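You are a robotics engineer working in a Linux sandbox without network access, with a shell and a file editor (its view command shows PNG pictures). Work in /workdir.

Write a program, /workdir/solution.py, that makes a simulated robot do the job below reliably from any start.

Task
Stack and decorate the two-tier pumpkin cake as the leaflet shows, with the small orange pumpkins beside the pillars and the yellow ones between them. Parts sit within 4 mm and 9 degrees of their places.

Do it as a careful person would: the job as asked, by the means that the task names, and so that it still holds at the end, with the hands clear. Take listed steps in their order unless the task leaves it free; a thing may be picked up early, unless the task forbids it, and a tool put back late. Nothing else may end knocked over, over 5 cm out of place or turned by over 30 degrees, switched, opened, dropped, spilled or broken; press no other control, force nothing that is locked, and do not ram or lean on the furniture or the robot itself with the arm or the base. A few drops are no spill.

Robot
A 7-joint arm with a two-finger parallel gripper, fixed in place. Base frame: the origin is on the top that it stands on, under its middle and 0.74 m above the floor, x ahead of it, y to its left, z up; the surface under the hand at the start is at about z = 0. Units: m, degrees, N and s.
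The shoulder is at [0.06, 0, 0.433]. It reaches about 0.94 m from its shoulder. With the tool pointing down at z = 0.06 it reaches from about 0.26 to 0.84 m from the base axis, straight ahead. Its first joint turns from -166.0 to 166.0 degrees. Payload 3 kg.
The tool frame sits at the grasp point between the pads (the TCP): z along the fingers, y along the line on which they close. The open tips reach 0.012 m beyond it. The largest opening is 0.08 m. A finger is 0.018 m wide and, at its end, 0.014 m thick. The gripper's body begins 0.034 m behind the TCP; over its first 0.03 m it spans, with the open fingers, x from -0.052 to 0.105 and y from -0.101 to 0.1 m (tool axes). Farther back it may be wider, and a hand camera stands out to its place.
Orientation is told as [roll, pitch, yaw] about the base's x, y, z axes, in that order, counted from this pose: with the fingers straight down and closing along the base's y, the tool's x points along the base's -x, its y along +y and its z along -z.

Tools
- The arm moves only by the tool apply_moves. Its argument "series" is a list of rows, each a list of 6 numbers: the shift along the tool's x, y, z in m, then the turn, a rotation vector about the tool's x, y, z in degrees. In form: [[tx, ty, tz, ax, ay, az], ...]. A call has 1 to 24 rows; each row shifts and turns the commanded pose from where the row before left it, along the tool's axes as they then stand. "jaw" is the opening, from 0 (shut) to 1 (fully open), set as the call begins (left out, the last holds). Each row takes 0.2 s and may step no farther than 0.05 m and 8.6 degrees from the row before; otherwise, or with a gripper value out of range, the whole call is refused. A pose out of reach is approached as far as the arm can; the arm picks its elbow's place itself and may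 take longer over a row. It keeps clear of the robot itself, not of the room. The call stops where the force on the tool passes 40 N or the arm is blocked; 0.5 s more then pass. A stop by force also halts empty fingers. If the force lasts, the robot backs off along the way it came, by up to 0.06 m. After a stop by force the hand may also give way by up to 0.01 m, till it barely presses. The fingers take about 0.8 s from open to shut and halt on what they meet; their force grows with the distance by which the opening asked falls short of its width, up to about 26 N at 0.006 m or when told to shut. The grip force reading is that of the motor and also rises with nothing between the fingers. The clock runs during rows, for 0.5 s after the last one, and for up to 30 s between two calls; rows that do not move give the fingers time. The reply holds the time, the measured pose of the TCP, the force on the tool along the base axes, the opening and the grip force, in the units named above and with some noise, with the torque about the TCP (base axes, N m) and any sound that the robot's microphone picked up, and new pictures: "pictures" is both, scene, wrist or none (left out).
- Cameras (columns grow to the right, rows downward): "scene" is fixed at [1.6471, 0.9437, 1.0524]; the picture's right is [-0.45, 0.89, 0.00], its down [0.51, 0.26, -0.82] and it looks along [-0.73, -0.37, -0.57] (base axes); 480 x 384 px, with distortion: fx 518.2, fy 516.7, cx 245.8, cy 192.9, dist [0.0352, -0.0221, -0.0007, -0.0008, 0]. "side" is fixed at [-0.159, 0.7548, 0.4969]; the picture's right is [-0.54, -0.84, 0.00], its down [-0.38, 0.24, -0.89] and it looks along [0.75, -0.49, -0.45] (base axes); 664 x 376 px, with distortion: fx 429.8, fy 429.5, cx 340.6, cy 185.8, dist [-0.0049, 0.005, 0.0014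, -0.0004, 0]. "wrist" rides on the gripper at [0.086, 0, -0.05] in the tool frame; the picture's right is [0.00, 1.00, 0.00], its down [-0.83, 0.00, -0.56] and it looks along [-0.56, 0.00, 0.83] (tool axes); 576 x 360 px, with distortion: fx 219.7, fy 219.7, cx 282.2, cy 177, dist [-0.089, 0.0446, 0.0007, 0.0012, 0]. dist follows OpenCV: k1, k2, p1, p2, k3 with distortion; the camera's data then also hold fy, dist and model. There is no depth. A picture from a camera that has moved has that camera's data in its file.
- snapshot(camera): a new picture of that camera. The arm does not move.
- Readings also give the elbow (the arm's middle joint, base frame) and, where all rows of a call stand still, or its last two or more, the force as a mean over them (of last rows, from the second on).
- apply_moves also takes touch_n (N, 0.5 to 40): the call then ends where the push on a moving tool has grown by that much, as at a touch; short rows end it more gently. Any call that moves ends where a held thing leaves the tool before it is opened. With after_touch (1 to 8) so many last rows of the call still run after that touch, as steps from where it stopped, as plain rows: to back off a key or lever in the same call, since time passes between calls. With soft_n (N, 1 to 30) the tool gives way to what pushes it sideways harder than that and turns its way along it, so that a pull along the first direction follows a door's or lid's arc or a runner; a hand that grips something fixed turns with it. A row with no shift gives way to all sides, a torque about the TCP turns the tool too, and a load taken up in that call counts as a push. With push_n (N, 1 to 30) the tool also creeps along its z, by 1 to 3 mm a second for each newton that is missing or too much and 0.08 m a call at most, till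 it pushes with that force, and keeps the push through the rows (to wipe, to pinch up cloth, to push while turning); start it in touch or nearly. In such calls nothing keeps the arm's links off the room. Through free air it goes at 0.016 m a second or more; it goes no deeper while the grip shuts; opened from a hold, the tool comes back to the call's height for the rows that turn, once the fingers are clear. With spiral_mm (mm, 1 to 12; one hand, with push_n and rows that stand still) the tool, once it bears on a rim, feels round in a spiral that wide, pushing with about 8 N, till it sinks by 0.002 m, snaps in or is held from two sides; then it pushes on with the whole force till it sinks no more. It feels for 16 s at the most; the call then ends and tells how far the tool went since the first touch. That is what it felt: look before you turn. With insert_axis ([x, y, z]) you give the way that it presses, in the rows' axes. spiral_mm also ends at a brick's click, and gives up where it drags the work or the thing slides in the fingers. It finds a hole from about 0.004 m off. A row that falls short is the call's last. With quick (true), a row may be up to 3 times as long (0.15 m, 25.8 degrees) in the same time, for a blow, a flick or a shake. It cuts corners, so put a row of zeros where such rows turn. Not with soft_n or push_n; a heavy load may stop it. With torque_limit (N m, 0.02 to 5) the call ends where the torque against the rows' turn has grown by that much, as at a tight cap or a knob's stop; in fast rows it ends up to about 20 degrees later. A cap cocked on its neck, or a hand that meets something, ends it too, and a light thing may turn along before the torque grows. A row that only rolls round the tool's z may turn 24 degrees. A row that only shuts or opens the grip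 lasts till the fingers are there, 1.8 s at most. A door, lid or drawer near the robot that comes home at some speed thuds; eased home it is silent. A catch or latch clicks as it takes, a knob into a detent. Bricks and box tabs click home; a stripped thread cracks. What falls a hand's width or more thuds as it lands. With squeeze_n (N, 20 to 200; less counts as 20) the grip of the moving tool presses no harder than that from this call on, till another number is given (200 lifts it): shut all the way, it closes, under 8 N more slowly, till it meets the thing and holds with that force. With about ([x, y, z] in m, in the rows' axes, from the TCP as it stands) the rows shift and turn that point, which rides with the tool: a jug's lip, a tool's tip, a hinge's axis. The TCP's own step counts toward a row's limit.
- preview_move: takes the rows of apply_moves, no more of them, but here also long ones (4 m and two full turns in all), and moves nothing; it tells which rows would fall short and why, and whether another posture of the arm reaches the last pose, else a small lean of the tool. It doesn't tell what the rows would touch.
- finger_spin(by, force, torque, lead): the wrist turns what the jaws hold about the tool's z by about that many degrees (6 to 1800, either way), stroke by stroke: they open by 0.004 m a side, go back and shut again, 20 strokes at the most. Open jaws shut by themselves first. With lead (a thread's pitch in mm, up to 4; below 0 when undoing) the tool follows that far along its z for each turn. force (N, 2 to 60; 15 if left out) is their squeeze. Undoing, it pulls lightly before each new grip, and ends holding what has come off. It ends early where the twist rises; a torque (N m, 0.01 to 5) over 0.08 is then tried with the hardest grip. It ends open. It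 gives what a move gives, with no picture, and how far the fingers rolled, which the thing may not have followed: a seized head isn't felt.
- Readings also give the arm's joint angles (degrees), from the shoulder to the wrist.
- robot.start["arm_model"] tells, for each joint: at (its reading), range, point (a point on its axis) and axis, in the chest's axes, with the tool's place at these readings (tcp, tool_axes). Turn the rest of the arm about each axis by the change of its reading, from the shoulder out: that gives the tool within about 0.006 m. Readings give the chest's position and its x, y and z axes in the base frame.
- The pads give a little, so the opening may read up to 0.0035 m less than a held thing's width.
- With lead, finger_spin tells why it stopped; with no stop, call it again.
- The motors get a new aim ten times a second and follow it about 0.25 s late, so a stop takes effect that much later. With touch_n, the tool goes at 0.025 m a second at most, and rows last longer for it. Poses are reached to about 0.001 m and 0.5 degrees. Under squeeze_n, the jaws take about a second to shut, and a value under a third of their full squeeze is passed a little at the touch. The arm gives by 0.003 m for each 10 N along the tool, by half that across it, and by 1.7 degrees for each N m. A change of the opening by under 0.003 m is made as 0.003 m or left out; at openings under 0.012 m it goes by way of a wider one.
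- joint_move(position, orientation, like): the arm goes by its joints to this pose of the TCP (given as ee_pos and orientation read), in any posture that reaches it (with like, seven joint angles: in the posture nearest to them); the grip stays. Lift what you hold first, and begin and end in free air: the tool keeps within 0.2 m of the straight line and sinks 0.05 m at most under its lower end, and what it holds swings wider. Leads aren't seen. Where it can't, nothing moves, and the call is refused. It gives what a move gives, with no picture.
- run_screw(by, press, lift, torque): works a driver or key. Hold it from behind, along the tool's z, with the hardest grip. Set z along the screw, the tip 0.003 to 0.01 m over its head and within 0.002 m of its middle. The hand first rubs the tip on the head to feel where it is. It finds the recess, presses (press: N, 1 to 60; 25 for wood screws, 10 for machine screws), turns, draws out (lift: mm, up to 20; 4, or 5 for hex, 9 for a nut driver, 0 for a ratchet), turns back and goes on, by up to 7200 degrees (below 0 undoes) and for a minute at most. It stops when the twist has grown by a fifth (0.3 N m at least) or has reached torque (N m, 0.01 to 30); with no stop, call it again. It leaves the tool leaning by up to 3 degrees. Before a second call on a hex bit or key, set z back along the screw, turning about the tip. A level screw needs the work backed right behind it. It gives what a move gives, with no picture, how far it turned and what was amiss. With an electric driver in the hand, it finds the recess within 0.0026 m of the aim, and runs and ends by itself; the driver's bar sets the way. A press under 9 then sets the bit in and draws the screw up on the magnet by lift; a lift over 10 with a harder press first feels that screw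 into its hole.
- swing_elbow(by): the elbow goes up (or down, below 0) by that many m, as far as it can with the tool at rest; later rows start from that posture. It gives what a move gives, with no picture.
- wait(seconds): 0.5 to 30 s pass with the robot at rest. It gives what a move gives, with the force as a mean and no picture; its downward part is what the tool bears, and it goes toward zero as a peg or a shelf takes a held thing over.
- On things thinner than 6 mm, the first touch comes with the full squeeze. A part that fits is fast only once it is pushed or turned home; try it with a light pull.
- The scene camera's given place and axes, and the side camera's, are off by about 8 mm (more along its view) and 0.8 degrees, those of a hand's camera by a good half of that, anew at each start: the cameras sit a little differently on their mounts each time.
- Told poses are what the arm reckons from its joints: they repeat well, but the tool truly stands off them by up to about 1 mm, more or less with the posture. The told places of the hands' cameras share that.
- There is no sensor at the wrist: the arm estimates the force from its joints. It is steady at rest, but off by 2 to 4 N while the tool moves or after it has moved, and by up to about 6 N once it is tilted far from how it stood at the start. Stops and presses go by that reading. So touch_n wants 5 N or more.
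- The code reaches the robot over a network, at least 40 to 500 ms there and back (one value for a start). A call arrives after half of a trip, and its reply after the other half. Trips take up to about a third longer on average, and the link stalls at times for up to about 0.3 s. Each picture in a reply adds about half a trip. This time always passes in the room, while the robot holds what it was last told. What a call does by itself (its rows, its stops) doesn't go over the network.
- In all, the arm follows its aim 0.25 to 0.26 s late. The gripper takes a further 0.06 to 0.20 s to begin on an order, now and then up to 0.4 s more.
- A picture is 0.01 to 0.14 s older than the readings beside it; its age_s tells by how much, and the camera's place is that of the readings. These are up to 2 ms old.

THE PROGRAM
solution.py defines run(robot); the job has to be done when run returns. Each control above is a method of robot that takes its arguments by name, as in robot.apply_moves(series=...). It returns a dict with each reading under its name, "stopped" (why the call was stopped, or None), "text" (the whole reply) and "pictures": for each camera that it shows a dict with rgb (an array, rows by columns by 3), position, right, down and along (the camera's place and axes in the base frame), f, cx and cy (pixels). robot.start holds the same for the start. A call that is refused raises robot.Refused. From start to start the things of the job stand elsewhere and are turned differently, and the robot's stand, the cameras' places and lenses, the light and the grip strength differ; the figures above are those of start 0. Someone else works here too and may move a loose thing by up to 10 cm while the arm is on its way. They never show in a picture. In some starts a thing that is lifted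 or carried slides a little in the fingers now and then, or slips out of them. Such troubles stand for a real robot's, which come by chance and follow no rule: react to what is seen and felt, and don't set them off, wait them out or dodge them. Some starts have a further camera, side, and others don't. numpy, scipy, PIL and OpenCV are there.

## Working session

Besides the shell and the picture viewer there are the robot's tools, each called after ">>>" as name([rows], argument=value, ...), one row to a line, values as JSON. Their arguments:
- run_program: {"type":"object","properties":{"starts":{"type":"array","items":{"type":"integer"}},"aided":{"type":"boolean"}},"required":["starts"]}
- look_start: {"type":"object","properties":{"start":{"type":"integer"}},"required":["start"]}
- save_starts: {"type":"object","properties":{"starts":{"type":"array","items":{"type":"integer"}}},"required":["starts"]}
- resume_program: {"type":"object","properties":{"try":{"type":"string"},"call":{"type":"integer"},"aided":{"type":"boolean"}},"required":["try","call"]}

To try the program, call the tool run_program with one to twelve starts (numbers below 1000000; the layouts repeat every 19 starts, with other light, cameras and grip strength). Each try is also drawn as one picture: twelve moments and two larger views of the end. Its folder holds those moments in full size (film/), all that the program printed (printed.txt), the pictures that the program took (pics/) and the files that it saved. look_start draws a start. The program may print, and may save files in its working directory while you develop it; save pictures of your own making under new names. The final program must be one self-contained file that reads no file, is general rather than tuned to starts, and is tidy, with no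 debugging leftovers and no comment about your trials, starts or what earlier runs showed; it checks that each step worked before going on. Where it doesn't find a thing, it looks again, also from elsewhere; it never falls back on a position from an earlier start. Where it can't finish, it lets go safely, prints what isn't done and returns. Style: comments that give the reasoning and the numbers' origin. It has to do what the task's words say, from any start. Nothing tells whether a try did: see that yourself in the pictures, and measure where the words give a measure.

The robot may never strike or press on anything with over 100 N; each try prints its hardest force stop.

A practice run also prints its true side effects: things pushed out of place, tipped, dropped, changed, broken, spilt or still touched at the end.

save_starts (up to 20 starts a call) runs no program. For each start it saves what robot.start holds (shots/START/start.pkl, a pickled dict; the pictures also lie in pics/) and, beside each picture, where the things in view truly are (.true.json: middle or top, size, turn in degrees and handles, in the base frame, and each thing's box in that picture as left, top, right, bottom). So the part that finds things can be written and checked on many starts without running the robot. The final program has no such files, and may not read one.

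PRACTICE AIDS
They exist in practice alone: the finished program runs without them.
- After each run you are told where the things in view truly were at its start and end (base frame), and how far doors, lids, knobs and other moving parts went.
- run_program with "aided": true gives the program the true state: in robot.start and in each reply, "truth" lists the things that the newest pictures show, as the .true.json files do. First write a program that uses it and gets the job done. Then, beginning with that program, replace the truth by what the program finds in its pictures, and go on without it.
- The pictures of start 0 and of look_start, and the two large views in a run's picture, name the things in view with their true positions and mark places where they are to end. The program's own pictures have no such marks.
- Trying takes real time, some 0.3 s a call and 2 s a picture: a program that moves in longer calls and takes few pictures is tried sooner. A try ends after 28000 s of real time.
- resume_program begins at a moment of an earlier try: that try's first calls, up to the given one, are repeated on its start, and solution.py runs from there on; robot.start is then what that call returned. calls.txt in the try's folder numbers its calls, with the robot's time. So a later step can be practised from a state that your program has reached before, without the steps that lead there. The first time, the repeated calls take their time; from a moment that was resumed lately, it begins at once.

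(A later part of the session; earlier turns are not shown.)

```bash
cd /workdir; cat src/p1_arm.py src/p2_plan.py
```

```text
"""Stacks and decorates the two-tier pumpkin cake, in the leaflet's order.

Lengths are in m, angles in degrees, forces in N; places are in the base frame, table at z = 0.
Sizes of the kit and of the hand are fixed; every place is found anew in the pictures.
"""
import contextlib
import functools
import itertools
from collections import namedtuple

import cv2
import numpy as np
from scipy.ndimage import gaussian_filter1d, map_coordinates
from scipy.optimize import least_squares
from scipy.spatial.transform import Rotation

UP = np.array([0.0, 0.0, 1.0])
FINGERS_DOWN = np.diag([-1.0, 1.0, -1.0])   # the tool's axes at orientation [0, 0, 0]
FULL_OPENING = 0.08


class Trouble(Exception):
    """A step did not work; the caller looks again and retries, or gives up."""


# ---------------------------------------------------------------------------------- geometry

def heading(azimuth):
    return np.array([np.cos(np.radians(azimuth)), np.sin(np.radians(azimuth)), 0.0])


def azimuth_of(v):
    return np.degrees(np.arctan2(v[1], v[0]))


def tilt_of(axis):
    return np.degrees(np.arccos(np.clip(axis[2], -1, 1)))


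def wrap(angle, period=360.0):
    return (angle + period / 2) % period - period / 2


def at_height(point, z):
    return np.array([point[0], point[1], z])


def apart(a, b):
    """Distance seen from above."""
    return np.hypot(a[0] - b[0], a[1] - b[1])


def unit(v):
    return v / np.linalg.norm(v, axis=-1, keepdims=True)


def turned(axis, angle):
    return Rotation.from_euler(axis, angle, degrees=True).as_matrix()


def leaning(yaw, lean):
    """Tool axes with level jaws and the fingers tipped by `lean` from straight down toward `yaw`."""
    return turned('z', yaw) @ turned('y', -lean) @ FINGERS_DOWN


def sideways(azimuth, pitch):
    """Tool axes with one finger above the other, coming from `azimuth`, `pitch` below level."""
    out, s, c = heading(azimuth), np.sin(np.radians(pitch)), np.cos(np.radians(pitch))
    y, z = c * UP - s * out, -c * out - s * UP
    return np.stack([np.cross(y, z), y, z], axis=1)


# --------------------------------------------------------------------------------------- arm

class Kinematics:
    """The arm as robot.start describes it; used to pick postures and to check their paths."""

    def __init__(self, start):
        model, axes = start['arm_model'], np.array(start['chest axes']).T
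        origin = np.array(start['chest position'])
        self.q0 = np.array(model['at'])
        self.low, self.high = np.array(model['range']).T
        self.points = np.array(model['point']) @ axes.T + origin
        self.axes = unit(np.array(model['axis']) @ axes.T)
        self.tcp = axes @ model['tcp'] + origin
        self.tool = Rotation.from_matrix(axes @ np.array(model['tool_axes']).T).as_matrix()

    def forward(self, q):
        """The tool's place and axes, and each joint's point and axis."""
        turns = Rotation.from_rotvec(self.axes * np.radians(q - self.q0)[:, None]).as_matrix()
        R, shift = np.eye(3), np.zeros(3)
        points, axes = np.empty((7, 3)), np.empty((7, 3))
        for i in range(7):
            points[i], axes[i] = R @ self.points[i] + shift, R @ self.axes[i]
            R = R @ turns[i]
            shift = points[i] - R @ self.points[i]
        return R @ self.tcp + shift, R @ self.tool, points, axes

    def inverse(self, p, R, seed):
        """Damped least squares; the spare joint keeps the elbow up and the joints off their ends."""
        q = np.array(seed, float)
        for i in range(60):
            place, tool, points, axes = self.forward(q)
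            error = np.r_[p - place, 0.3 * Rotation.from_matrix(R @ tool.T).as_rotvec()]
            if i > 14 and np.linalg.norm(error) < 2e-4:
                return q
            jacobian = np.vstack([np.cross(axes, place - points).T, 0.3 * axes.T])
            inverse = jacobian.T @ np.linalg.inv(jacobian @ jacobian.T + 1e-4 * np.eye(6))
            wish = 0.5 * (np.exp((self.low - q) / 8) - np.exp((q - self.high) / 8))
            wish[2] -= 0.8 * np.radians(q[2])
            change = inverse @ error + (i < 14) * (wish - inverse @ (jacobian @ wish))
            change *= min(1.0, 0.3 / (np.abs(change).max() + 1e-9))
            q = np.clip(q + np.degrees(change), self.low + 1, self.high - 1)
        return None

    def seeds(self, p, R):
        """First guesses: the arm turned toward the point, the wrist straight or bent either way."""
        toward = azimuth_of(p - self.points[0])
        if abs(R[2, 1]) > 0.7:
            left = np.sign(wrap(azimuth_of(R[:, 2]) - toward))
            return [np.array([toward - 10 * left, 50, 0, 100, 90 * left, 60, -90 + 35 * left])]
        roll = (toward - azimuth_of(R[:, 1]) + 90 + 225) % 360 - 225
        return [np.array([toward, 20, 0, 125, 0, 45, roll])]

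    def margin(self, q):
        return min((q - self.low).min(), (self.high - q).min())


def rows_between(p0, R0, p, R, step, turn):
    spin = Rotation.from_matrix(R0.T @ R).as_rotvec()
    count = max(1, int(np.ceil(max(np.linalg.norm(p - p0) / step, np.degrees(np.linalg.norm(spin)) / turn))))
    frames = [R0 @ Rotation.from_rotvec(spin * i / count).as_matrix() for i in range(count)]
    return [np.r_[frame.T @ (p - p0) / count, np.degrees(spin) / count].tolist() for frame in frames]


class Arm:
    """The robot's calls, with poses in the base frame."""

    def __init__(self, robot):
        self.robot, self.reply = robot, robot.start
        self.aim = self.p, self.R       # the commanded pose, from which the rows count
        self.trim = np.zeros(3)         # what has to be added to an aim for the tool to get there

    p = property(lambda self: np.array(self.reply['ee_pos']))
    R = property(lambda self: turned('xyz', self.reply['orientation']) @ FINGERS_DOWN)
    q = property(lambda self: np.array(self.reply['joint angles']))
    force = property(lambda self: np.array(self.reply['contact_force']))
    width = property(lambda self: self.reply['grip_width'])
    squeeze = property(lambda self: self.reply['grip_force'])

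    def move(self, p, R, step=0.02, turn=6.0, rest=0, **options):
        """Goes straight to the pose, `step` or `turn` per 0.2 s; returns why it was stopped, or None."""
        rows = rows_between(*self.aim, p + self.trim, R, step, turn) + [[0.0] * 6] * rest
        for first in range(0, len(rows), 24):
            self.reply = self.robot.apply_moves(series=rows[first:first + 24], **options)
            if self.reply['stopped']:
                self.aim, self.trim = (self.p, self.R), np.zeros(3)
                return self.reply['stopped']
        self.aim = p + self.trim, R
        return None

    def align(self, p, R, point=np.zeros(3)):
        """Goes to the pose and takes out what `point` (tool axes) is still off by, if over 0.4 mm."""
        stopped = self.move(p, R, step=0.006)
        for _ in range(2):
            error = p + R @ point - (self.p + self.R @ point)
            if stopped or np.linalg.norm(error) < 0.0004:
                break
            self.trim = self.trim + np.clip(error, -0.005, 0.005)
            stopped = self.move(p, R)
        return stopped

    def swing(self, p, R, q):
        """Goes by the joints to the pose, in the posture nearest to q."""
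        angles = Rotation.from_matrix(R @ FINGERS_DOWN).as_euler('xyz', degrees=True)
        self.reply = self.robot.joint_move(position=p.tolist(), orientation=angles.tolist(), like=q.tolist())
        self.aim = (self.p, self.R) if self.reply['stopped'] else (p, R)
        self.trim = np.zeros(3)
        return self.reply['stopped']

    def stay(self, rows=1, **options):
        self.reply = self.robot.apply_moves(series=[[0.0] * 6] * rows, **options)
        if self.reply['stopped']:
            self.aim, self.trim = (self.p, self.R), np.zeros(3)

    def jaws(self, opening, **options):
        self.stay(3, jaw=float(np.clip(opening / FULL_OPENING, 0, 1)), **options)

    def order_rounded_down(self, opening):
        """The order near `opening` that the jaws, coming from fully open, overshoot the most.

        They stop on a grid of whole mm whose zero wanders from grip to grip; halving finds the
        order that is only just rounded down. The jaws must be in free air, and end open.
        """
        def reached(order):
            self.jaws(order)
            width = self.width
            self.jaws(FULL_OPENING)
            return width

        low, high, width = opening, opening + 0.001, reached(opening)
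        for _ in range(4):
            middle = (low + high) / 2
            low, high = (low, middle) if reached(middle) > width + 0.0005 else (middle, high)
        return low - 0.00003

    def wait(self, seconds):
        self.reply = self.robot.wait(seconds=seconds)

    def picture(self):
        """A still row first: a picture is up to 0.14 s older than the pose that comes with it."""
        self.stay(pictures='wrist')
        return self.reply['pictures']['wrist']


# ---------------------------------------------------------------------------- keeping clear

def shell(low, high, radius=0.0, pitch=0.012):
    """Balls (x, y, z, radius) over the faces of a box."""
    ticks = [np.linspace(a, b, int(np.ceil((b - a) / pitch)) + 1) for a, b in zip(low, high)]
    grid = np.stack(np.meshgrid(*ticks), axis=-1).reshape(-1, 3)
    grid = grid[(np.isclose(grid, low) | np.isclose(grid, high)).any(axis=1)]
    return np.c_[grid, np.full(len(grid), radius)]


# The hand in the tool's axes, from the robot's data and its pictures.
HAND = np.vstack([
    shell([-0.012, -0.092, -0.094], [0.012, 0.092, -0.046], 0.010, 0.016),      # body, front
    shell([-0.020, -0.092, -0.094], [0.020, 0.092, -0.070], 0.011, 0.020),      # body, back
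    shell([-0.048, -0.016, -0.075], [-0.030, 0.016, -0.039], 0.004, 0.018),     # box opposite the camera
    shell([0.030, -0.004, -0.076], [0.074, 0.004, -0.054], 0.005),              # camera's bracket
    shell([0.076, -0.013, -0.078], [0.104, 0.013, -0.042], 0.004, 0.014),       # camera
    [[0, 0, z, 0.047] for z in (-0.125, -0.15, -0.18, -0.21, -0.245)],          # flange and wrist
    [[-0.035, -0.035, -0.127, 0.026], [-0.05, -0.05, -0.125, 0.026]],           # the wrist's bump
    [[0, y, -0.112, 0.012] for y in (0.05, 0.07, 0.09)]])                       # cable
FINGER = np.vstack([shell([-0.008, 0.001, -0.006], [0.008, 0.013, 0.011], 0.001, 0.006),
                    shell([-0.0085, 0.009, -0.018], [0.0085, 0.017, -0.012], 0.002, 0.009),
                    shell([-0.0085, 0.012, -0.034], [0.0085, 0.024, -0.025], 0.002, 0.009)])

# The black plate that carries the robot overhangs the table; its post stands at the back left.
STAND = (np.array([-0.022, 0.0475, 0.0845]), np.eye(3), np.array([0.168, 0.1675, 0.0155]))
STAND_POST = (-0.15, 0.17, 0.04, 0.0, 1.0)
TRUNK = (0.06, 0.0, 0.09, 0.0, 0.49)        # the robot itself, up to its shoulder


def hand_balls(opening):
    finger = FINGER + [0, opening / 2, 0, 0]
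    return np.vstack([HAND, finger, finger * [1, -1, 1, 1]])


def posed(balls, p, R):
    return np.c_[balls[:, :3] @ R.T + p, balls[:, 3]]


def forearm_balls(points, axes):
    """The wrist joints, the plate along the forearm's side, the forearm and the elbow."""
    wrist, along, side = points[4], axes[4], axes[5]
    elbow = points[3] + (wrist - points[3]) @ axes[3] * axes[3]
    balls = [(0, 0, 0.055), (0, 0.04, 0.056), (0, 0.078, 0.055), (0.05, 0.09, 0.04), (0.1, 0.08, 0.04),
             (0.15, 0.06, 0.045), (0.19, 0.02, 0.06), (0.24, 0, 0.06), (0.3, 0, 0.06)]
    return np.array([[*(wrist - back * along + out * side), r] for back, out, r in balls]
                    + [[*(wrist + 0.045 * unit(points[6] - wrist)), 0.055]]
                    + [[*(elbow + out * axes[3]), 0.065] for out in (-0.05, 0.05)])


def box_gap(balls, middle, axes, half):
    out = np.abs((balls[:, :3] - middle) @ axes) - half
    return (np.linalg.norm(out.clip(0), axis=1) + out.max(axis=1).clip(None, 0) - balls[:, 3]).min()


def drum_gap(balls, drums):
    (x, y, z, r), (cx, cy, radius, bottom, top) = balls.T[:, :, None], drums.T
    side, above = np.hypot(x - cx, y - cy) - radius, np.maximum(z - top, bottom - z)
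    return (np.hypot(side.clip(0), above.clip(0)) + np.maximum(side, above).clip(None, 0) - r).min(initial=1.0)


class Obstacles:
    """Upright drums (x, y, radius, bottom, top) and boxes (middle, axes, half sizes) over a floor.

    The boxes of the `room` are kept apart, as the arm may start right beside them.
    """

    def __init__(self, drums=(), boxes=(), floor=0.0, room=()):
        self.drums = np.array([STAND_POST, TRUNK, *drums], float)
        self.boxes, self.floor, self.room = [STAND, *boxes], floor, room

    def gap(self, balls):
        """The many flat drums that make up a board are only tried against the balls near the ground."""
        lowest, flat = balls[:, 2] - balls[:, 3], self.drums[:, 4] <= BOARD_TOP
        return min(drum_gap(balls, self.drums[~flat]), drum_gap(balls[lowest < 3 * BOARD_TOP], self.drums[flat]),
                   lowest.min() - self.floor, *(box_gap(balls, *box) for box in self.boxes))

    def room_gap(self, balls):
        return min((box_gap(balls, *box) for box in self.room), default=1.0)

    def gap_along(self, way, least=-1.0):
        """The least gap at the way's poses; it is not followed further once under `least`."""
        gap = np.inf
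        for (p, R), balls in zip(way.poses, way.balls):
            gap = min(gap, self.gap(posed(balls, p, R)))
            if gap < least:
                break
        return gap


# One way of doing something: the tool's poses on it and the balls that ride with the tool at each.
Way = namedtuple('Way', 'cost poses balls note q', defaults=(None, None))


class Planner:
    """Chooses among ways by their room to spare, and finds joint paths between them."""

    AMPLE = 0.012       # more room than this is no better: places are known to a few mm
    UPRIGHT = -10       # the shoulder leans farther back than this only where nothing else will do

    def __init__(self, arm):
        self.arm, self.kin = arm, Kinematics(arm.robot.start)

    def sound(self, q):
        """The room behind the robot is unseen, so the elbow stays over the base or ahead of it."""
        return q is not None and self.kin.margin(q) > 4 and q[1] > -25 and abs(q[2]) < 35

    def posture(self, p, R, seed=None):
        for start in self.kin.seeds(p, R) if seed is None else [seed]:
            q = self.kin.inverse(p, R, start)
            if self.sound(q):
                return q
        return None

    def arm_gap(self, q, obstacles):
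        balls = forearm_balls(*self.kin.forward(q)[2:])
        return min(obstacles.gap(balls), obstacles.room_gap(balls))

    def best(self, ways, obstacles, least=0.001):
        """The cheapest way in reach, with its first posture; None if there is none."""
        best = None
        for way in sorted(ways, key=lambda w: w.cost):
            if best and way.cost >= best.cost:
                break
            gap = min(self.AMPLE, obstacles.gap_along(way, least))
            way = way._replace(cost=way.cost + 2 * (1 - gap / self.AMPLE) ** 2)
            if gap < least or best and way.cost >= best.cost:
                continue
            postures = []
            for p, R in way.poses:
                q = self.posture(p, R, postures[-1] if postures else None)
                if q is None or self.arm_gap(q, obstacles) < least + 0.003:
                    break
                postures.append(q)
            else:
                cramped = max(0.0, 1 - min(map(self.kin.margin, postures)) / 20)
                room = min(self.arm_gap(q, obstacles) for q in postures)
                cost = (way.cost + 0.5 * cramped ** 2 + 2 * max(0.0, 1 - room / (2 * self.AMPLE)) ** 2
                        + np.abs(postures[0] - self.arm.q).max() / 1500 + abs(postures[0][2]) / 150
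                        + max(0.0, 20 - min(abs(q[5]) for q in postures)) / 100
                        + max(0.0, self.UPRIGHT - min(q[1] for q in postures)))
                if not best or cost < best.cost:
                    best = way._replace(cost=cost, q=postures[0])
        return best

    def gaps_at(self, q, balls, obstacles):
        """To the things and to the room."""
        p, R, points, axes = self.kin.forward(q)
        balls = np.vstack([posed(balls, p, R), forearm_balls(points, axes)])
        return np.array([obstacles.gap(balls), obstacles.room_gap(balls)])

    def leg_is_free(self, qa, qb, balls, obstacles, spare):
        """Joints move evenly; `spare` room is asked for, or nearly as much as the ends have.

        The room's boxes are generous, so a leg that has to be tight may come 2 cm closer to them.
        """
        ends = np.minimum(*(self.gaps_at(q, balls, obstacles) for q in (qa, qb)))
        need = np.minimum(spare, ends - [0.002, 0.022 - spare])
        steps = np.linspace(qa, qb, int(np.abs(qb - qa).max() / 3) + 6)
        return all((self.gaps_at(q, balls, obstacles) >= need).all() for q in steps[1:-1])

    def route(self, p, R, q, balls, obstacles, spare):
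        """Stops on the way to a pose, or None: direct if free, else over ever higher points above both ends.

        Where the elbow has no headroom for those, it only rises a little from the lower end. Last
        of all it also goes by a pose high over the table, where the wrist has room to turn.
        """
        arm = self.arm

        def raised(place, tool, posture, z):
            outward = heading(azimuth_of(place))
            for shift in [out * outward for out in (0.0, 0.05, 0.1, -0.05)] + [-0.12 * tool[:, 2]]:
                via = at_height(place + shift, z)
                lifted = self.posture(via, tool, posture) if z > place[2] + 0.01 else None
                if (lifted is not None and lifted[1] > self.UPRIGHT
                        and self.gaps_at(lifted, balls, obstacles).min() > 0.75 * spare
                        and self.leg_is_free(posture, lifted, balls, obstacles, spare)):
                    return [(via, tool, lifted)]
            return []

        aloft = np.array([(arm.q[0] + q[0]) / 2, 10, 0, 100, 0, 70, (arm.q[6] + q[6]) / 2])
        low, top = sorted([arm.p[2], p[2]])
        for between in ([], [(*self.kin.forward(aloft)[:2], aloft)]):
            for z in (0.0, top, top + 0.04, top + 0.08, top + 0.13, top + 0.19, low + 0.06, low + 0.12):
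                stops = raised(arm.p, arm.R, arm.q, z) + between + raised(p, R, q, z) + [(p, R, q)]
                postures = [arm.q] + [stop[2] for stop in stops]
                if all(self.leg_is_free(a, b, balls, obstacles, spare) for a, b in zip(postures, postures[1:])):
                    return stops
        return None

    def roomiest_route(self, way, balls, obstacles):
        for spare in (0.02, 0.012, 0.006):
            stops = self.route(*way.poses[0], way.q, balls, obstacles, spare)
            if stops:
                return stops
        raise Trouble('there is no free path for the arm')

    def swing(self, p, R, q, splits=2):
        """A joint move that the robot refuses as too wide is made in halves."""
        try:
            return self.arm.swing(p, R, q)
        except self.arm.robot.Refused as refusal:
            if not splits:
                raise Trouble(f'the arm refused a move ({refusal})')
        half = (self.arm.q + q) / 2
        return self.swing(*self.kin.forward(half)[:2], half, splits - 1) or self.swing(p, R, q, splits - 1)

    def creep(self, p, R, q):
        """In joint moves of 5 cm, which stay near 0.1 m/s: a part that slips from a fast hand flies off the table.

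        Rows would be as slow, but let the elbow drift off the path that was checked.
        """
        count = int(max(np.linalg.norm(p - self.arm.p) / 0.05, np.abs(q - self.arm.q).max() / 25)) + 1
        for step in np.linspace(self.arm.q, q, count + 1)[1:-1]:
            stopped = self.swing(*self.kin.forward(step)[:2], step)
            if stopped:
                return stopped
        return self.swing(p, R, q)

    def travel(self, way, obstacles, balls, laden):
        """Goes to the way's first pose; returns why it was stopped, or None."""
        for stop in self.roomiest_route(way, balls, obstacles):
            stopped = self.creep(*stop) if laden else self.swing(*stop)
            if stopped:
                return stopped
        return None
```

```bash
cd /workdir; cat src/p4_job.py | sed -n '1,206p;264,400p'
```

```text
# ------------------------------------------------------------------- ways of doing each thing

CAMERA = np.array([0.087, 0.0, -0.05])                                      # in the tool's axes
CAMERA_AXES = np.array([[0, 1, 0], [-0.83, 0, -0.56], [-0.56, 0, 0.83]]).T  # right, down, along
GAZE = 23       # from the fingers to the middle of the picture's part above them

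# A held part's lower end and its axis, in the tool's axes, and the opening that it was taken with.
Grip = namedtuple('Grip', 'kind tip axis opening by_stem', defaults=(False,))


def part_balls(grip):
    kind = grip.kind
    if kind in RODS:
        stations = [(h, kind.radius) for h in np.linspace(kind.radius, kind.top - kind.foot - kind.radius, 12)]
    else:
        stations = [(0.002, 0.002), (0.01, 0.002), ((kind.holder + kind.top) / 2 - kind.foot, kind.radius)]
    return np.array([[*(grip.tip + h * grip.axis), r] for h, r in stations])


def finger_balls(opening):
    """Each finger with its mount, a little enlarged: what has to be left out of a picture."""
    finger = np.vstack([FINGER, [[x, y, -0.046, 0.003] for x in (-0.009, 0.009) for y in (0.014, 0.03)]])
    finger = finger + [0, opening / 2, 0, 0.0015]
    return [finger, finger * [1, -1, 1, 1]]


def sight_balls(target, camera=CAMERA, first=0.02):
    """Points on the line from `target` to the camera, which must not be hidden."""
    way = camera - target
    lengths = np.arange(first, np.linalg.norm(way), 0.01)
    return np.c_[target + lengths[:, None] * unit(way), np.zeros(len(lengths))]


def way_out(R):
    """Straight up; backward along the fingers where they lie nearly level under something."""
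    return UP if R[2, 2] < -0.8 else -R[:, 2]


class Table:
    """Where the things are, as last seen."""

    def __init__(self):
        self.cake = self.leaflet = None
        self.board = None       # the tier board: its pedestal, and the azimuth of the pillars' end
        self.tier = None        # the small tier's middle while it stands on the pedestal
        self.patches = []       # the two blue boards, as points
        self.waiting = []       # (kind, place) of the parts in their holders
        self.holders = []       # (kind, place) of the emptied holders
        self.filled = set()     # the PLACES that are done
        self.stacked = []       # (radius, top) of the small tier and of what stands on it

    def hole(self, place):
        if place.ring:
            return self.cake.hole(place)
        return at_height(self.cake.middle, self.stacked[(LARGE, STICK).index(place.kind)][1])

    def drums(self):
        """The cake so far."""
        drums = [(*self.cake.middle[:2], CAKE_RADIUS, 0, CAKE_TOP)]
        drums += [(*self.hole(p)[:2], p.kind.radius, 0, seated_top(p.kind, CAKE_TOP)) for p in self.filled if p.ring]
        if self.stacked:
            drums.append((*self.cake.middle[:2], PLATE_RADIUS, 0, PILLAR_TOP + PLATE_THICKNESS))
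        return drums + [(*self.cake.middle[:2], radius, 0, top) for radius, top in self.stacked]

    def card(self):
        return (*self.cake.middle[:2], GOLD_RADIUS, 0, GOLD_TOP)

    def top(self, hole):
        """What that hole is in."""
        return Obstacles([drum for drum in self.drums() if drum[4] == hole[2]])

    def has_room(self, kind, middle):
        """Whether such a part can lie there, and not half in the table, the gold card or a known thing."""
        return self.obstacles(floor=0.0, more=[self.card()]).gap(np.array([[*middle, kind.radius / 2]])) > 0

    def obstacles(self, skip=None, sink=None, floor=BOARD_TOP, more=()):
        """`skip`: a spot whose things are left out. `sink`: the height of a top that a part goes into."""
        drums = [*more] + [(*p[:2], kind.radius, 0, kind.top) for kind, p in self.waiting]
        drums += [(*p[:2], 0.012 if kind is PILLAR else 0.009, 0, kind.holder) for kind, p in self.holders]
        if self.board:
            drums.append((*self.board.middle[:2], PEDESTAL_RADIUS, 0, PEDESTAL_TOP))
        if self.tier is not None:
            drums += [(*self.tier[:2], PLATE_RADIUS, 0, PEDESTAL_TOP + PLATE_THICKNESS),
                      (*self.tier[:2], TIER_RADIUS, 0, PEDESTAL_TOP + TIER_HEIGHT)]
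        drums = [d for d in drums if skip is None or apart(d, skip) > 0.02]
        if self.cake:
            drums += [(*d[:4], d[4] - 0.03 * (d[4] == sink)) for d in self.drums()]
        if not self.leaflet:
            return Obstacles(drums, floor=LEAFLET_TOP)
        foot, level = self.leaflet.middle, turned('z', self.leaflet.yaw)
        axes, half = level @ turned('y', LEAFLET_LEAN), np.array([0.03, *LEAFLET_SIZE / 2])
        room = [(foot + level @ [behind + 1, 0, z + 1], level, np.ones(3)) for behind, z in (SHELF, WALL)]
        return Obstacles(drums, [(foot + axes @ (half * [1, 0, 1]), axes, half)], floor, room)


def view_ways(points, distance, slants, balls, earlier=(), toward=None):
    """Poses that show the points above the fingers, looking at one of the `slants` from straight down.

    Those from nearer or farther away are for where the hand has no room.
    """
    for (rank, slant), yaw, farther in itertools.product(enumerate(slants), range(0, 360, 15), (0, 0.3, -0.3, 0.6)):
        R = leaning(yaw, slant - GAZE)
        camera = points.mean(axis=0) - distance * (1 + farther) * leaning(yaw, slant)[:, 2]
        right, down, ahead = ((points - camera) @ R @ CAMERA_AXES).T
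        outside = (np.abs(right) > 1.15 * ahead) | (down < -0.75 * ahead) | (down > 0.27 * ahead)
        again = sum(np.linalg.norm(camera - c) < 0.3 * distance for c in earlier)
        astray = 0.0 if toward is None else abs(wrap(yaw - toward)) / 60
        yield Way(3 * outside.mean() + 0.1 * rank + again + astray + 12 * abs(farther), [(camera - R @ CAMERA, R)], [balls])


def taking(grip, grasp, R, rise, cost, sight=()):
    """Look from 6 cm back, slide in along the fingers, lift by `rise`, and leave."""
    spread, holding = hand_balls(grip.opening), np.vstack([hand_balls(2 * grip.kind.radius), part_balls(grip)])
    lifted = grasp + rise * UP
    poses = [grasp - 0.06 * R[:, 2], grasp - 0.025 * R[:, 2], grasp, lifted, lifted + 0.05 * way_out(R)]
    arriving = np.vstack([spread, spread - [0, 0, 0.012, 0]])       # else a holder fits between two poses
    return Way(cost, [(p, R) for p in poses], [np.vstack([spread, *sight]), spread, arriving, holding, holding], grip)


def pick_ways(kind, spot):
    """Out of its holder."""
    for (rank, lean), yaw in itertools.product(enumerate(kind.leans), range(0, 360, 15 if kind is not STICK else 6)):
        R = leaning(yaw, lean)
        grasp = at_height(spot, kind.grip) - kind.short * R[:, 2]
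        grip = Grip(kind, R.T @ (at_height(spot, kind.foot) - grasp), R.T @ UP, kind.opening)
        sight = sight_balls(R.T @ (at_height(spot, kind.top) - grasp) + [0, 0, 0.06])
        yield taking(grip, grasp, R, kind.holder - kind.foot + 0.002, 0.1 * rank, sight)


def lean_of(axis):
    """The hand's lean at which a part with that axis (tool axes) stands upright."""
    return np.degrees(np.arctan2(-axis[0], -axis[2]))


LAYING_LEANS = (-45, 25)    # beyond these the camera, or the box opposite it, meets the ground before the fingers


def awkwardness(grip):
    """At the cake the hand can lean by 60 degrees and list by 10. Held otherwise, a pumpkin has to be laid down again,
    if possible on its pick, as only from there it can be taken well."""
    lean = lean_of(grip.axis)
    if grip.kind in RODS or abs(lean) < 61 and abs(grip.axis[1]) < 0.18:
        return abs(lean + 15) / 30 + 4 * (abs(lean) > 85)        # a level hand seldom finds room at the cake
    tilt = tilt_of(leaning(0, np.clip(lean, *LAYING_LEANS)) @ grip.axis)
    return 5 + np.clip((tilt - ON_PICK) / 8, 0, 3) + 3 * grip.axis[1] ** 2


def fallen_holds(kind, tip, axis):
    """(point to take it at, its tip and axis once it is held, the hand's azimuth, the width to span, cost).

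    At best the jaws close across its axis. Where there is no room for that, a pumpkin is taken
    askew, and a rod nearer to its middle, where the closing pads (18 mm wide) also turn it into line.
    """
    length, reach = kind.top - kind.foot, kind.grip - kind.foot
    if kind not in RODS:
        for skew in range(-80, 81, 10):
            yield tip + reach * axis, tip, axis, azimuth_of(axis) + skew, 2 * kind.radius, abs(skew) / 40
        return
    for (tip, axis), lower, skew in itertools.product(
            [(tip, axis), (tip + length * axis, -axis)], length * np.array([0, 0.18, 0.36]), range(-45, 46, 15)):
        point, aligned = tip + (reach - lower) * axis, turned('z', skew) @ axis
        width = 2 * kind.radius / np.cos(np.radians(skew)) + 0.018 * np.tan(np.radians(abs(skew)))
        yield point, point - (reach - lower) * aligned, aligned, azimuth_of(aligned), width, lower / 0.01 + abs(skew) / 5


def fallen_ways(kind, tip, axis):
    """The tips pass its middle by 2 mm at least. In line with a rod, the lower corners of leaning tips will do."""
    for (point, held_tip, held_axis, yaw, width, cost), turn, lean, spare in itertools.product(
            fallen_holds(kind, tip, axis), (0, 180), range(-42, 43, 6), (0.016, 0.01, 0.006)):
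        R, in_line = leaning(yaw + turn, lean), kind in RODS and abs(held_axis @ axis) > 0.99
        shortest = 0.01 + 0.009 * abs(np.tan(np.radians(lean))) * in_line
        for short in [*np.arange(0, shortest - 0.0005, 0.003), shortest]:
            grasp = point - short * R[:, 2]
            grip = Grip(kind, R.T @ (held_tip - grasp), R.T @ held_axis, width + spare)
            if (part_balls(grip) @ [0, 0, 1, -1]).min() > -0.033:       # clear of the gripper's body
                yield taking(grip, grasp, R, 0.02, cost + awkwardness(grip) + short / 0.004 - spare / 0.006)


def laying_ways(grip, patches, found_at):
    """Pairs of ways: to lay the held part elsewhere on a board, and to take it from its top end again."""
    kind, spots = grip.kind, np.vstack(patches)
    inside = [p for p in spots if (np.linalg.norm(spots - p, axis=1) < 0.05).sum() > 14 and apart(p, found_at) > 0.04]
    part, hand = part_balls(grip), hand_balls(grip.opening)

    def depth(balls, lean):
        return (balls[:, 3] - balls[:, :3] @ leaning(0, lean)[2]).max()

    def upset(lean, resting):
        """Degrees off a resting tilt, and mm that it drops as the hand meets the board first."""
        drop = max(0.0, depth(hand, lean) - depth(part, lean))
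        off = abs(tilt_of(leaning(0, lean) @ grip.axis) - resting)
        return max(off, 3 * off - 30) + 2000 * drop + abs(lean) / 5 + 50 * (resting == ON_STEM)

    choices = itertools.product(range(*LAYING_LEANS), (ON_FLANK,) if kind in RODS else (ON_PICK, ON_STEM))
    lean, resting = min(choices, key=lambda choice: upset(*choice))
    for spot, yaw in itertools.product(inside, range(0, 360, 20)):
        R = leaning(yaw, lean)
        grasp = at_height(spot, BOARD_TOP + 0.002 + max(depth(part, lean), depth(hand, lean)))
        lying = at_height(grasp + R @ (grip.tip + (kind.grip - kind.foot) * grip.axis), BOARD_TOP + kind.radius + 0.006)
        again = leaning(azimuth_of(R @ grip.axis), -36 if resting == ON_STEM else -18)
        yield (taking(grip, grasp, R, 0.01, 0.0),
               Way(0.0, [(lying - back * again[:, 2], again) for back in (0.06, 0)], [hand] * 2))


def tier_balls(held):
    """The plate's rim, the circle of the pegs' tips and the cake."""
    forward = unit(np.cross([1, 0, 0], held.axis))
    rim = circle(1, 0, 24) @ [np.cross(held.axis, forward), forward, held.axis]
    return np.vstack([np.c_[held.middle + radius * rim + rise * held.axis, np.full(len(rim), ball)]
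                      for radius, rise, ball in ((0.064, 0.002, 0.004), (0.042, -0.006, 0.006), (0.03, 0.034, 0.018))])


def heel_pose(middle, azimuth, reach, height, pitch):
    """The pose of the open hand whose lower pad's heel is `reach` from the axis through `middle`."""
    R = sideways(azimuth, pitch)
    return at_height(middle + reach * heading(azimuth), height) - R @ HEEL, R


def scoop_poses(middle, azimuth):
    """From above, under the plate, and up again."""
    poses = [heel_pose(middle, azimuth, *stage) for stage in SCOOP]
    lifted = [(poses[-1][0] + rise * UP, sideways(azimuth, pitch)) for rise, pitch in LIFT]
    return [(poses[0][0] + 0.1 * UP, poses[0][1])] + poses + lifted


PUSH_OPENING = 0.016


def push_ways(middle, goal):
    """Two finger tips, a little apart so that it doesn't turn, slide the tier by its upper edge.

    The hand leans over the tier, as its far side is out of the upright hand's reach. Where the
    wrist is at its end, the hand may stand askew by less than the angle of friction (19 degrees).
    """
    ahead = unit(at_height(goal - middle, 0))
    for lean, flip, skew in itertools.product((12, 20, 24, 28, 34), (0, 1), (0, 8, -8, 16, -16)):
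        facing = azimuth_of(ahead) + skew
        R = leaning(facing + 180 * flip, (2 * flip - 1) * lean)
        flank = 0.0083 * np.sign(R[2, 0]) * R[:, 0]     # half a finger's width, less what the gap swallows
        end = at_height(goal - TIER_RADIUS * heading(facing), PEDESTAL_TOP + TIER_HEIGHT) + flank
        behind = end - (apart(goal, middle) + 0.009) * ahead
        poses = [behind + 0.05 * UP, behind, end, end - 0.008 * ahead, behind + 0.05 * UP]
        yield Way(lean / 40 + abs(skew) / 20, [(p, R) for p in poses], [HAND] * len(poses))


# The tier comes down tilted, far peg first, as the hand has to pitch by this much to pass the pumpkins.
SEATING_PITCH = 19.5
# (rise, shift toward the hand) of that peg's root over its pillar's mouth; it comes down on its own slant.
LOWER = [(0.06, 0.0), (0.016, -0.004), (0.009, -0.003), (0.003, -0.001)]
# Opened, the lower finger lets the near pegs down into their pillars. Its heel follows the plate's
# arc, so as not to drag it: (shift outward, height, pitch). Then it leaves between plate and pumpkin.
SINK = [(0.001, 0.143, 23.5), (0.0015, 0.136, 27.5), (0.002, 0.129, 30.5), (0.003, 0.1235, 33)]
LEAVE = [(0.06, 0.1235, 27), (0.085, 0.1245, 22), (0.12, 0.137, 22), (0.15, 0.2, 22)]


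def stack_poses(held, cake, pillar):
    """`pillar`: the azimuth of the one that takes the far peg."""
    far = wrap(held.offset - 180, 120) + 180
    toward = np.array([np.sin(np.radians(far)), 0, -np.cos(np.radians(far))])
    peg = held.middle + PILLAR_RING * unit(toward - (toward @ held.axis) * held.axis)
    R, out = sideways(pillar + far, SEATING_PITCH), heading(pillar + far)
    seated = at_height(cake.middle + PILLAR_RING * heading(pillar), PILLAR_TOP) - R @ peg
    poses = [(seated + rise * UP + shift * out, R) for rise, shift in LOWER]
    heel = poses[-1][0] + R @ HEEL
    axis = heel - (heel - cake.middle) @ out * out
    return (poses + [heel_pose(heel, pillar + far, *stage) for stage in SINK]
            + [heel_pose(axis, pillar + far, *stage) for stage in LEAVE])


def carry_poses(first, last, height):
    """Stops between two poses, close enough for straight moves to keep the tier level."""
    start = azimuth_of(-first[1][:, 2])
    turn = wrap(azimuth_of(-last[1][:, 2]) - start)
    return [(at_height(first[0] + share * (last[0] - first[0]), height), sideways(start + share * turn, LIFT[-1][1]))
            for share in np.linspace(0, 1, int(abs(turn) / 25) + 3)]


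Journey = namedtuple('Journey', 'azimuth offset pillar height')


def tier_ways(board, cake):
    """The whole journey at once, as the wrist must not flip on it.

    The pegs can't be seen; they lie 60 and 180 degrees from the board's long axis. Midway between
    two of them the tier tips straight; from nearer to one it tends to roll off sideways.
    """
    spread, holding = hand_balls(FULL_OPENING), np.vstack([hand_balls(SANDWICH), tier_balls(WELL_HELD)])
    upper = HAND[HAND[:, 1] > -0.05]    # at the pillars, the lower end passes the cake alike from all sides
    for side, off in itertools.product((0, 120, 240), (0, -3, 3, -6, 6, -9, 9, -12, 12, -16, 16, -20, 20)):
        azimuth, held = board.yaw + side + off, WELL_HELD._replace(offset=60 + off)
        taking = scoop_poses(board.middle, azimuth)
        for pillar, height in itertools.product(cake.yaw + np.array([0, 120, 240]), (0.24, 0.3)):
            seating = stack_poses(held, cake, pillar)
            carry = carry_poses(taking[-1], seating[0], height)
            balls = ([spread] * (1 + len(SCOOP)) + [holding] * (len(LIFT) + len(carry) + 1)
                     + [upper] * (len(seating) - 1))
            yield Way(abs(off) / 5 + height, taking + carry + seating, balls, Journey(azimuth, held.offset, pillar, height))
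```

```bash
cd /workdir; sed -n '81,190p;239,297p' src/p5_run.py; sed -n '/def measure_tier/,/the whole/p' src/p5_run.py
```

```text
    def look_at(self, points, distance, slants, earlier=None, toward=None, hidden=()):
        """Goes where the points are in view, but not to an `earlier` place of the camera."""
        earlier = [] if earlier is None else earlier
        balls = np.vstack([hand_balls(self.arm.width), *self.load()])
        ways = view_ways(points, distance, slants, balls, earlier, toward)
        self.travel(self.plan(ways, self.table.obstacles(), 'look from', least=0.012))
        view = self.view(hidden)
        earlier.append(view.origin)
        return view

    def glance(self):
        """A first idea of the cake and the leaflet from the fixed camera, good to about 2 cm."""
        view = View(self.robot.start['pictures']['scene'])
        for middle, _, _ in search(view, CAKE_PATTERN, grid([0.3, 0], 0.75, 0.02), 0.02, least=0.7):
            self.table.cake, self.table.leaflet = Disc(middle, 0.0), find_leaflet(view, middle, least=0.55)

    def overview(self):
        """From high up: the cake roughly, the leaflet and the two boards; sweeps the table if need be."""
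        table, earlier = self.table, []
        sweep = [0.5 * heading(azimuth) for azimuth in (0, 35, -35, 70, -70)]
        middle = table.cake.middle if table.cake else sweep.pop(0)
        for _ in range(9):
            points = circle(0.25, 0.03)
            if table.leaflet:       # the boards lie left and right of the cake, as the leaflet faces it
                points = points * [0.8, 1.5, 1] @ turned('z', table.leaflet.yaw).T
            view = self.look_at(middle + points, 0.46, (5, 15, -10), earlier)
            found = search(view, CAKE_FROM_ABOVE, grid(middle, 0.3, 0.015), 0.015, least=0.6)
            if found:
                middle = found[0][0]
                table.leaflet = (find_leaflet(view, middle, table.leaflet) or find_leaflet(view, middle)
                                 or table.leaflet)
                table.patches = blue_patches(view, middle)
                if table.leaflet and len(table.patches) == 2:
                    table.cake = Disc(middle, table.cake.yaw if table.cake else 0.0)
                    return view
            elif sweep:
                middle = sweep.pop(0)
        raise Trouble('the cake, the leaflet and the two boards were not all found')

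    def calibrate(self):
        """The hand's camera is up to 1 cm off its told place; the cake's holes, seen from four sides, tell how."""
        table, views, cakes = self.table, [], []
        for turn, slant in ((-70, 28), (70, 28), (0, 38), (0, -10), (-35, 10), (35, 10)):
            view = self.look_at(table.cake.middle + circle(0.09, CAKE_TOP), 0.21, (slant,),
                                toward=azimuth_of(table.cake.middle) + turn)
            cake = find_cake(view, table.cake.middle, 0.04, table.filled)
            if cake:
                views, cakes = views + [view], cakes + [cake]
            if len(views) == 4:
                mount, cake, misfit = calibrate(views, cakes, table.filled)
                if misfit < 1.2:
                    self.mount, self.calibrated, table.cake = mount, True, cake
                    return
                break
        raise Trouble("the cake's holes were not seen in the same places from four sides")

    def locate_cake(self):
        """By its marks; once the small tier covers those, by the topmost hole."""
        table, earlier = self.table, []
        for _ in range(3):
            top = table.stacked[-1][1] if table.stacked else CAKE_TOP
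            view = self.look_at(table.cake.middle + circle(0.09, top), 0.23, (5, 18), earlier)
            if table.stacked:
                hole = find_hole(view, at_height(table.cake.middle, top), (PICK_HOLE, STICK_HOLE)[len(table.stacked) > 1], 0.025)
                cake = None if hole is None else table.cake._replace(middle=at_height(hole, 0))
            else:
                cake = find_cake(view, table.cake.middle, 0.12, table.filled)
            if cake:
                table.cake = cake
                return
        raise Trouble('the cake is not where it was')

    def missing(self):
        """The kinds of which fewer are known than the cake still needs."""
        needed = [place.kind for place in PLACES + TOPPINGS if place not in self.table.filled]
        known = [kind for kind, _ in self.table.waiting] + ([self.held.kind] if isinstance(self.held, Grip) else [])
        return [kind for kind in set(needed) if known.count(kind) < needed.count(kind)]

    def look_at_boards(self):
        """Finds the parts and the small tier; looks from other sides while something is missing."""
        table, earlier = self.table, []
        table.waiting, table.tier = [], None
        # What stands on the cake must not be taken for a part on a board behind it.
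        cake = [np.c_[np.vstack([circle(r, z) for z in (0, top)]) + [x, y, 0], np.zeros(24)]
                for x, y, r, _, top in table.drums()]
        for patch in table.patches * 4:
            points = np.vstack([patch[::3], patch[::7] + 0.09 * UP])
            view = self.look_at(points, 0.3, (15, 5, -15, 28), earlier, hidden=cake)
            poses = on_blue(view, grid(patch.mean(axis=0), 0.2, 0.003))
            for shape, count in ((PILLAR, 3), (LARGE, 1), (ORANGE, 6), (STICK, 1)):
                for kind, spot in find_parts(view, shape, poses, count):
                    if all(apart(spot, other) > 0.03 for _, other in table.waiting):
                        table.waiting.append((kind, spot))
            if table.tier is None and not table.stacked:
                table.tier = find_tier(view, patch.mean(axis=0), 0.15)
                if table.tier is not None:
                    table.board = find_board(view, table.tier) or table.board
            if not self.missing() and (table.stacked or table.tier is not None and table.board):
                return

    def survey(self):
        view = self.overview()
        if self.calibrated:
            self.locate_cake()
        else:
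            self.calibrate()
            view.remount(self.mount)
            self.table.leaflet = find_leaflet(view, self.table.cake.middle, self.table.leaflet) or self.table.leaflet
        self.look_at_boards()

    def fallen_candidates(self, kind, spots):
        """What looks like that part and is not a known thing: (middle, yaw, the height that it lies on).

        The gold card's shaded rim looks just like the stick, so that is left out too.
        """
        table, earlier = self.table, []
        for spot in spots:
            try:
                view = self.look_at(at_height(spot, 0) + circle(0.18, 0), 0.36, (5, 15, 28), earlier)
            except Trouble:
                continue
            grounds = [(spot, 0.22, BOARD_TOP / 2), (table.cake.middle, CAKE_RADIUS, CAKE_TOP)]
            things = table.obstacles(floor=0.0, more=[(*table.cake.middle[:2], GOLD_RADIUS + 0.01, 0, 0.02)] * (kind is STICK))
            for middle, reach, ground in grounds + [(table.cake.middle, TIER_RADIUS, TIER_TOP)] * bool(table.stacked):
                found = [(p, yaw) for p, yaw in find_lying(view, kind, middle, reach, ground) if apart(p, middle) < reach]
                for p, yaw in sorted(found, key=lambda pose: apart(pose[0], spot)):
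                    if things.gap(sight_balls(p, view.origin, 0.0)) > -0.002:
                        yield p, yaw, ground

    def inspect(self, kind, middle, yaw, ground):
        """A candidate from three sides; returns its pose, or None if it isn't that part, and the views."""
        earlier, sides = [], (yaw if kind in RODS else azimuth_of(middle)) + np.array([-90, 90, 0])
        views = [self.look_at(middle + circle(0.06, 0), 0.19, (32, 22, 12), earlier, side) for side in sides]
        sightings = [(view, *found) for view in views for found in find_lying(view, kind, middle, 0.02, ground)[:1]]
        return fit_lying(kind, *zip(*sightings)) if len(sightings) > 1 else None, views

    def find_fallen(self, kind):
        """Looks where it was lost, then twice over the table."""
        spots = [self.table.cake.middle] + [patch.mean(axis=0) for patch in self.table.patches]
        spots, self.lost_at, tried = [self.lost_at] * (self.lost_at is not None) + 2 * spots, None, []
        for middle, yaw, ground in self.fallen_candidates(kind, spots):
            if sum(apart(middle, other) < 0.02 for other in tried) < 2:
                tried.append(middle)
                with contextlib.suppress(Trouble):      # a candidate out of reach is no reason to stop looking
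                    fit, views = self.inspect(kind, middle, yaw, ground)
                    if fit and self.table.has_room(kind, fit.tip + (kind.grip - kind.foot) * fit.axis):
                        return fit, views
        raise Trouble(f'no {kind.name} was found')

    def pick_up(self, place):
        """Takes a part that has fallen. If it can't be set in as it is then held, it is laid down for a better grip."""
        table, kind = self.table, place.kind
        (tip, axis, _), views = self.find_fallen(kind)
        if tilt_of(axis) < 25:
            raise Trouble(f'the {kind.name} stands in a holder')
        # The fingers may have to go down to the table, so the boards count, and nearby their very edges.
        middle = at_height(tip + (kind.grip - kind.foot) * axis, 0)
        near = grid(middle, 0.06, 0.006) + BOARD_TOP * UP
        blue = np.any([view.read('blue', view.pixels(near)) > 0.5 for view in views], axis=0)
        flat = [table.card()] + [(*p[:2], 0.0045, 0, BOARD_TOP) for p in near[blue]]
        flat += [(*p[:2], 0.02, 0, BOARD_TOP) for p in np.vstack(table.patches) if 0.07 < apart(p, middle) < 0.14]
        way = self.plan(fallen_ways(kind, tip, axis), table.obstacles(floor=0.0, more=flat), f'the fallen {kind.name}', 0.0)
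        self.arm.jaws(way.note.opening)
        self.travel(way)
        self.take(way, fallen=True)
        self.origin = self.laying_way() or self.origin
        if self.setting_way(place) is None:
            self.put_back()
            raise Trouble(f'the {kind.name} could not be taken the right way round')
    def measure_tier(self):
        """The tier and its board in one picture, so that the one is known well against the other."""
        table, earlier = self.table, []
        for _ in range(3):
            points = table.board.middle + board_edges(0.01, 3)[0] @ turned('z', table.board.yaw).T
            view = self.look_at(points, 0.3, (10, 0, 25), earlier)
            tier, board = find_tier(view, table.board.middle, 0.03), find_board(view, table.board.middle)
            if tier is not None and board:
                table.tier, table.board = tier, board
                return
        raise Trouble('the small tier is not on its pedestal')

    def overhang_tier(self, azimuth):
        table, short = self.table, 0.0
        for pushes in range(5):
            goal = table.board.middle + OVERHANG * heading(azimuth)
            if apart(table.tier, goal) < 0.002:
                return
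            # Leaning fingers meet the rounded edge late; a second push makes up for what the first fell short by.
            ahead = unit(at_height(goal - table.tier, 0))
            way = self.plan(push_ways(table.tier, goal + short * ahead), table.obstacles(), 'the small tier')
            self.arm.jaws(PUSH_OPENING)
            self.travel(way)
            self.follow(lambda: self.arm.align(*way.poses[1]))
            self.go(*way.poses[2], step=0.002)
            for pose in way.poses[3:]:
                self.go(*pose)
            self.arm.jaws(FULL_OPENING)
            self.measure_tier()
            short = 0.0 if pushes % 2 else np.clip((goal - table.tier) @ ahead, 0, 0.004)
        raise Trouble('the small tier did not slide to the edge of its pedestal')

    def sight_held_tier(self):
        """Measures the tier in the grip; returns a view of what lies beyond it."""
        arm, picture = self.arm, self.arm.picture()
        view = View(picture, self.mount, [posed(balls, arm.p, arm.R) for balls in finger_balls(arm.width)])
        for droop, out in ((0, 0), (8, 0.002), (0, 0.008), (14, 0.006)):     # it turns about the lower pad's tip
            turn, pivot = turned('x', droop), np.array([0, self.held.middle[1], 0.012])
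            middle = pivot + turn @ (self.held.middle + [0, 0, out] - pivot)
            fit = fit_tier(view, arm.p + arm.R @ middle, arm.R @ turn @ self.held.axis, squashed=0.13)
            if fit:
                self.held = self.held._replace(middle=arm.R.T @ (fit[0] - arm.p), axis=arm.R.T @ fit[1])
                return self.past_the_hand(picture)
        raise Trouble('the small tier is not seen in the grip')

    def scoop_tier(self):
        """Brings the lower finger under the plate; returns the journey, its first poses and the jaws' order."""
        table, arm = self.table, self.arm
        arm.jaws(FULL_OPENING, squeeze_n=200)
        self.measure_tier()
        # The hand's model is generous at its lower end, which has to come within a hair of the table.
        obstacles = table.obstacles(skip=table.board.middle, floor=-0.01)
        way = self.plan(tier_ways(table.board, table.cake), obstacles, 'the small tier', least=0.0005)
        azimuth = way.note.azimuth
        self.overhang_tier(azimuth)
        # The jaws jerk on by several mm if something soft leaves them short of their order.
        order = arm.order_rounded_down(self.sandwich - JAW_GIVE * SANDWICH_FORCE / self.strength)
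        self.travel(way)
        self.follow(lambda: arm.align(*scoop_poses(table.board.middle, azimuth)[1]))
        fit = fit_tier(self.view(), at_height(table.tier, PEDESTAL_TOP), UP, (SANDWICH - self.sandwich) / TIER_HEIGHT)
        if fit is None:
            raise Trouble('the small tier is not where it was')
        # Sideways the hand lines up with the tier; ahead it is the pedestal that limits it.
        overhang = (table.tier - table.board.middle) @ heading(azimuth)
        poses = scoop_poses(fit[0] - overhang * heading(azimuth), azimuth)
        for pose in poses[2:5]:
            self.go(*pose, step=0.004)
        for pose in poses[5:len(SCOOP) + 1]:
            self.go(*pose, step=0.002, turn=1.0)
        return way.note, poses, order

    def sandwich_force(self):
        """A single reading is off by up to 0.7 N."""
        self.arm.wait(1.5)
        forces = []
        for _ in range(6):
            self.arm.stay()
            forces.append(self.arm.squeeze)
        return np.mean(forces)

    def take_tier(self):
        """The grip is tried in small lifts, while the tier's far edge would still come down on the pedestal."""
        journey, poses, order = self.scoop_tier()
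        self.arm.jaws(order)
        self.held, self.origin = WELL_HELD._replace(offset=journey.offset), Way(0.0, poses[:len(SCOOP) + 1], None)
        self.table.tier = None
        force = self.sandwich_force()
        firm = force > 0.7 * SANDWICH_FORCE
        for pose in poses[len(SCOOP) + 1:]:
            if not firm:
                self.sandwich -= max(0.001, round((SANDWICH_FORCE - force) / SPONGE_STIFFNESS, 3))
                raise Trouble('the small tier sits loosely in the grip')
            self.origin.poses.append(pose)
            self.go(*pose, step=0.003 if pose is not poses[-1] else 0.01, turn=1.5)
            self.sight_held_tier()
            # Farther out than 45 mm the pad is on the cake's rounded edge, and it works its way out.
            firm = self.held.middle[2] < 0.045 and self.held.axis[1] > np.cos(np.radians(4.5))
        return journey

    def return_tier(self):
        """Back onto the pedestal, and out the way that the hand came."""
        arm, poses = self.arm, self.origin.poses
        if apart(arm.p, poses[-1][0]) > 0.02:
            self.carry_tier(poses[-1], max(arm.p[2], poses[-1][0][2]))
        for pose in poses[:len(SCOOP) - 1:-1]:
            arm.move(*pose, step=0.004, turn=1.5)
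        self.held = None
        arm.jaws(TIER_HEIGHT + 0.001)
        back = 0.0035 * unit(at_height(-arm.R[:, 2], 0))    # else the opening finger may land on the pedestal's rim
        self.go(arm.aim[0] + back, arm.aim[1])
        arm.jaws(FULL_OPENING)
        for p, R in poses[len(SCOOP) - 1::-1]:
            self.go(p + back, R, step=0.005, turn=1.5)

    def carry_tier(self, pose, height):
        """In slow rows: a joint move jolts enough to work it loose."""
        for p, R in carry_poses((self.arm.p, self.arm.R), pose, height) + [pose]:
            if self.planner.posture(p, R, self.arm.q) is None:
                raise Trouble('there is no free way for the small tier')
            self.go(p, R, step=0.005, turn=1.7)

    def seat_tier(self, journey):
        """Returns whether the tier is then seen in its place."""
        table, arm = self.table, self.arm
        self.carry_tier(stack_poses(self.held, table.cake, journey.pillar)[0], journey.height)
        # The tier and the pillars' mouths in one picture: the camera's errors are the same for both.
        mouths = sight_marks(self.sight_held_tier(), table.cake, table.filled)
        if len(mouths) < 2:
            raise Trouble('the pillars are not where they were')
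        shift = at_height(np.mean([p - table.hole(place) for place, p in mouths.items()], axis=0), 0)
        cake = table.cake._replace(middle=table.cake.middle + shift)
        poses = stack_poses(self.held, cake, journey.pillar)
        self.follow(lambda: arm.align(*poses[1]))
        for pose in poses[2:len(LOWER)]:
            self.go(*pose, step=0.002)
        self.held = None
        arm.jaws(FULL_OPENING)
        table.stacked.append((TIER_RADIUS, TIER_TOP))
        for pose in poses[len(LOWER):-2]:
            self.go(*pose, step=0.003, turn=1.5)
        self.go(*poses[-2], step=0.01)
        view = self.view()
        self.go(*poses[-1])
        return sits_on_pillars(view, cake)

    def stack_tier(self):
        table, earlier = self.table, []
        if not table.stacked:
            self.locate_cake()
            if self.seat_tier(self.take_tier()):
                return
        points = table.cake.middle + circle(TIER_RADIUS, PILLAR_TOP + TIER_HEIGHT / 2)
        if not any(sits_on_pillars(self.look_at(points, 0.2, (55, 45), earlier), table.cake) for _ in range(3)):
            raise Trouble('the small tier does not sit on its pillars')

    # ---------------------------------------------------------------------------- the whole
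```

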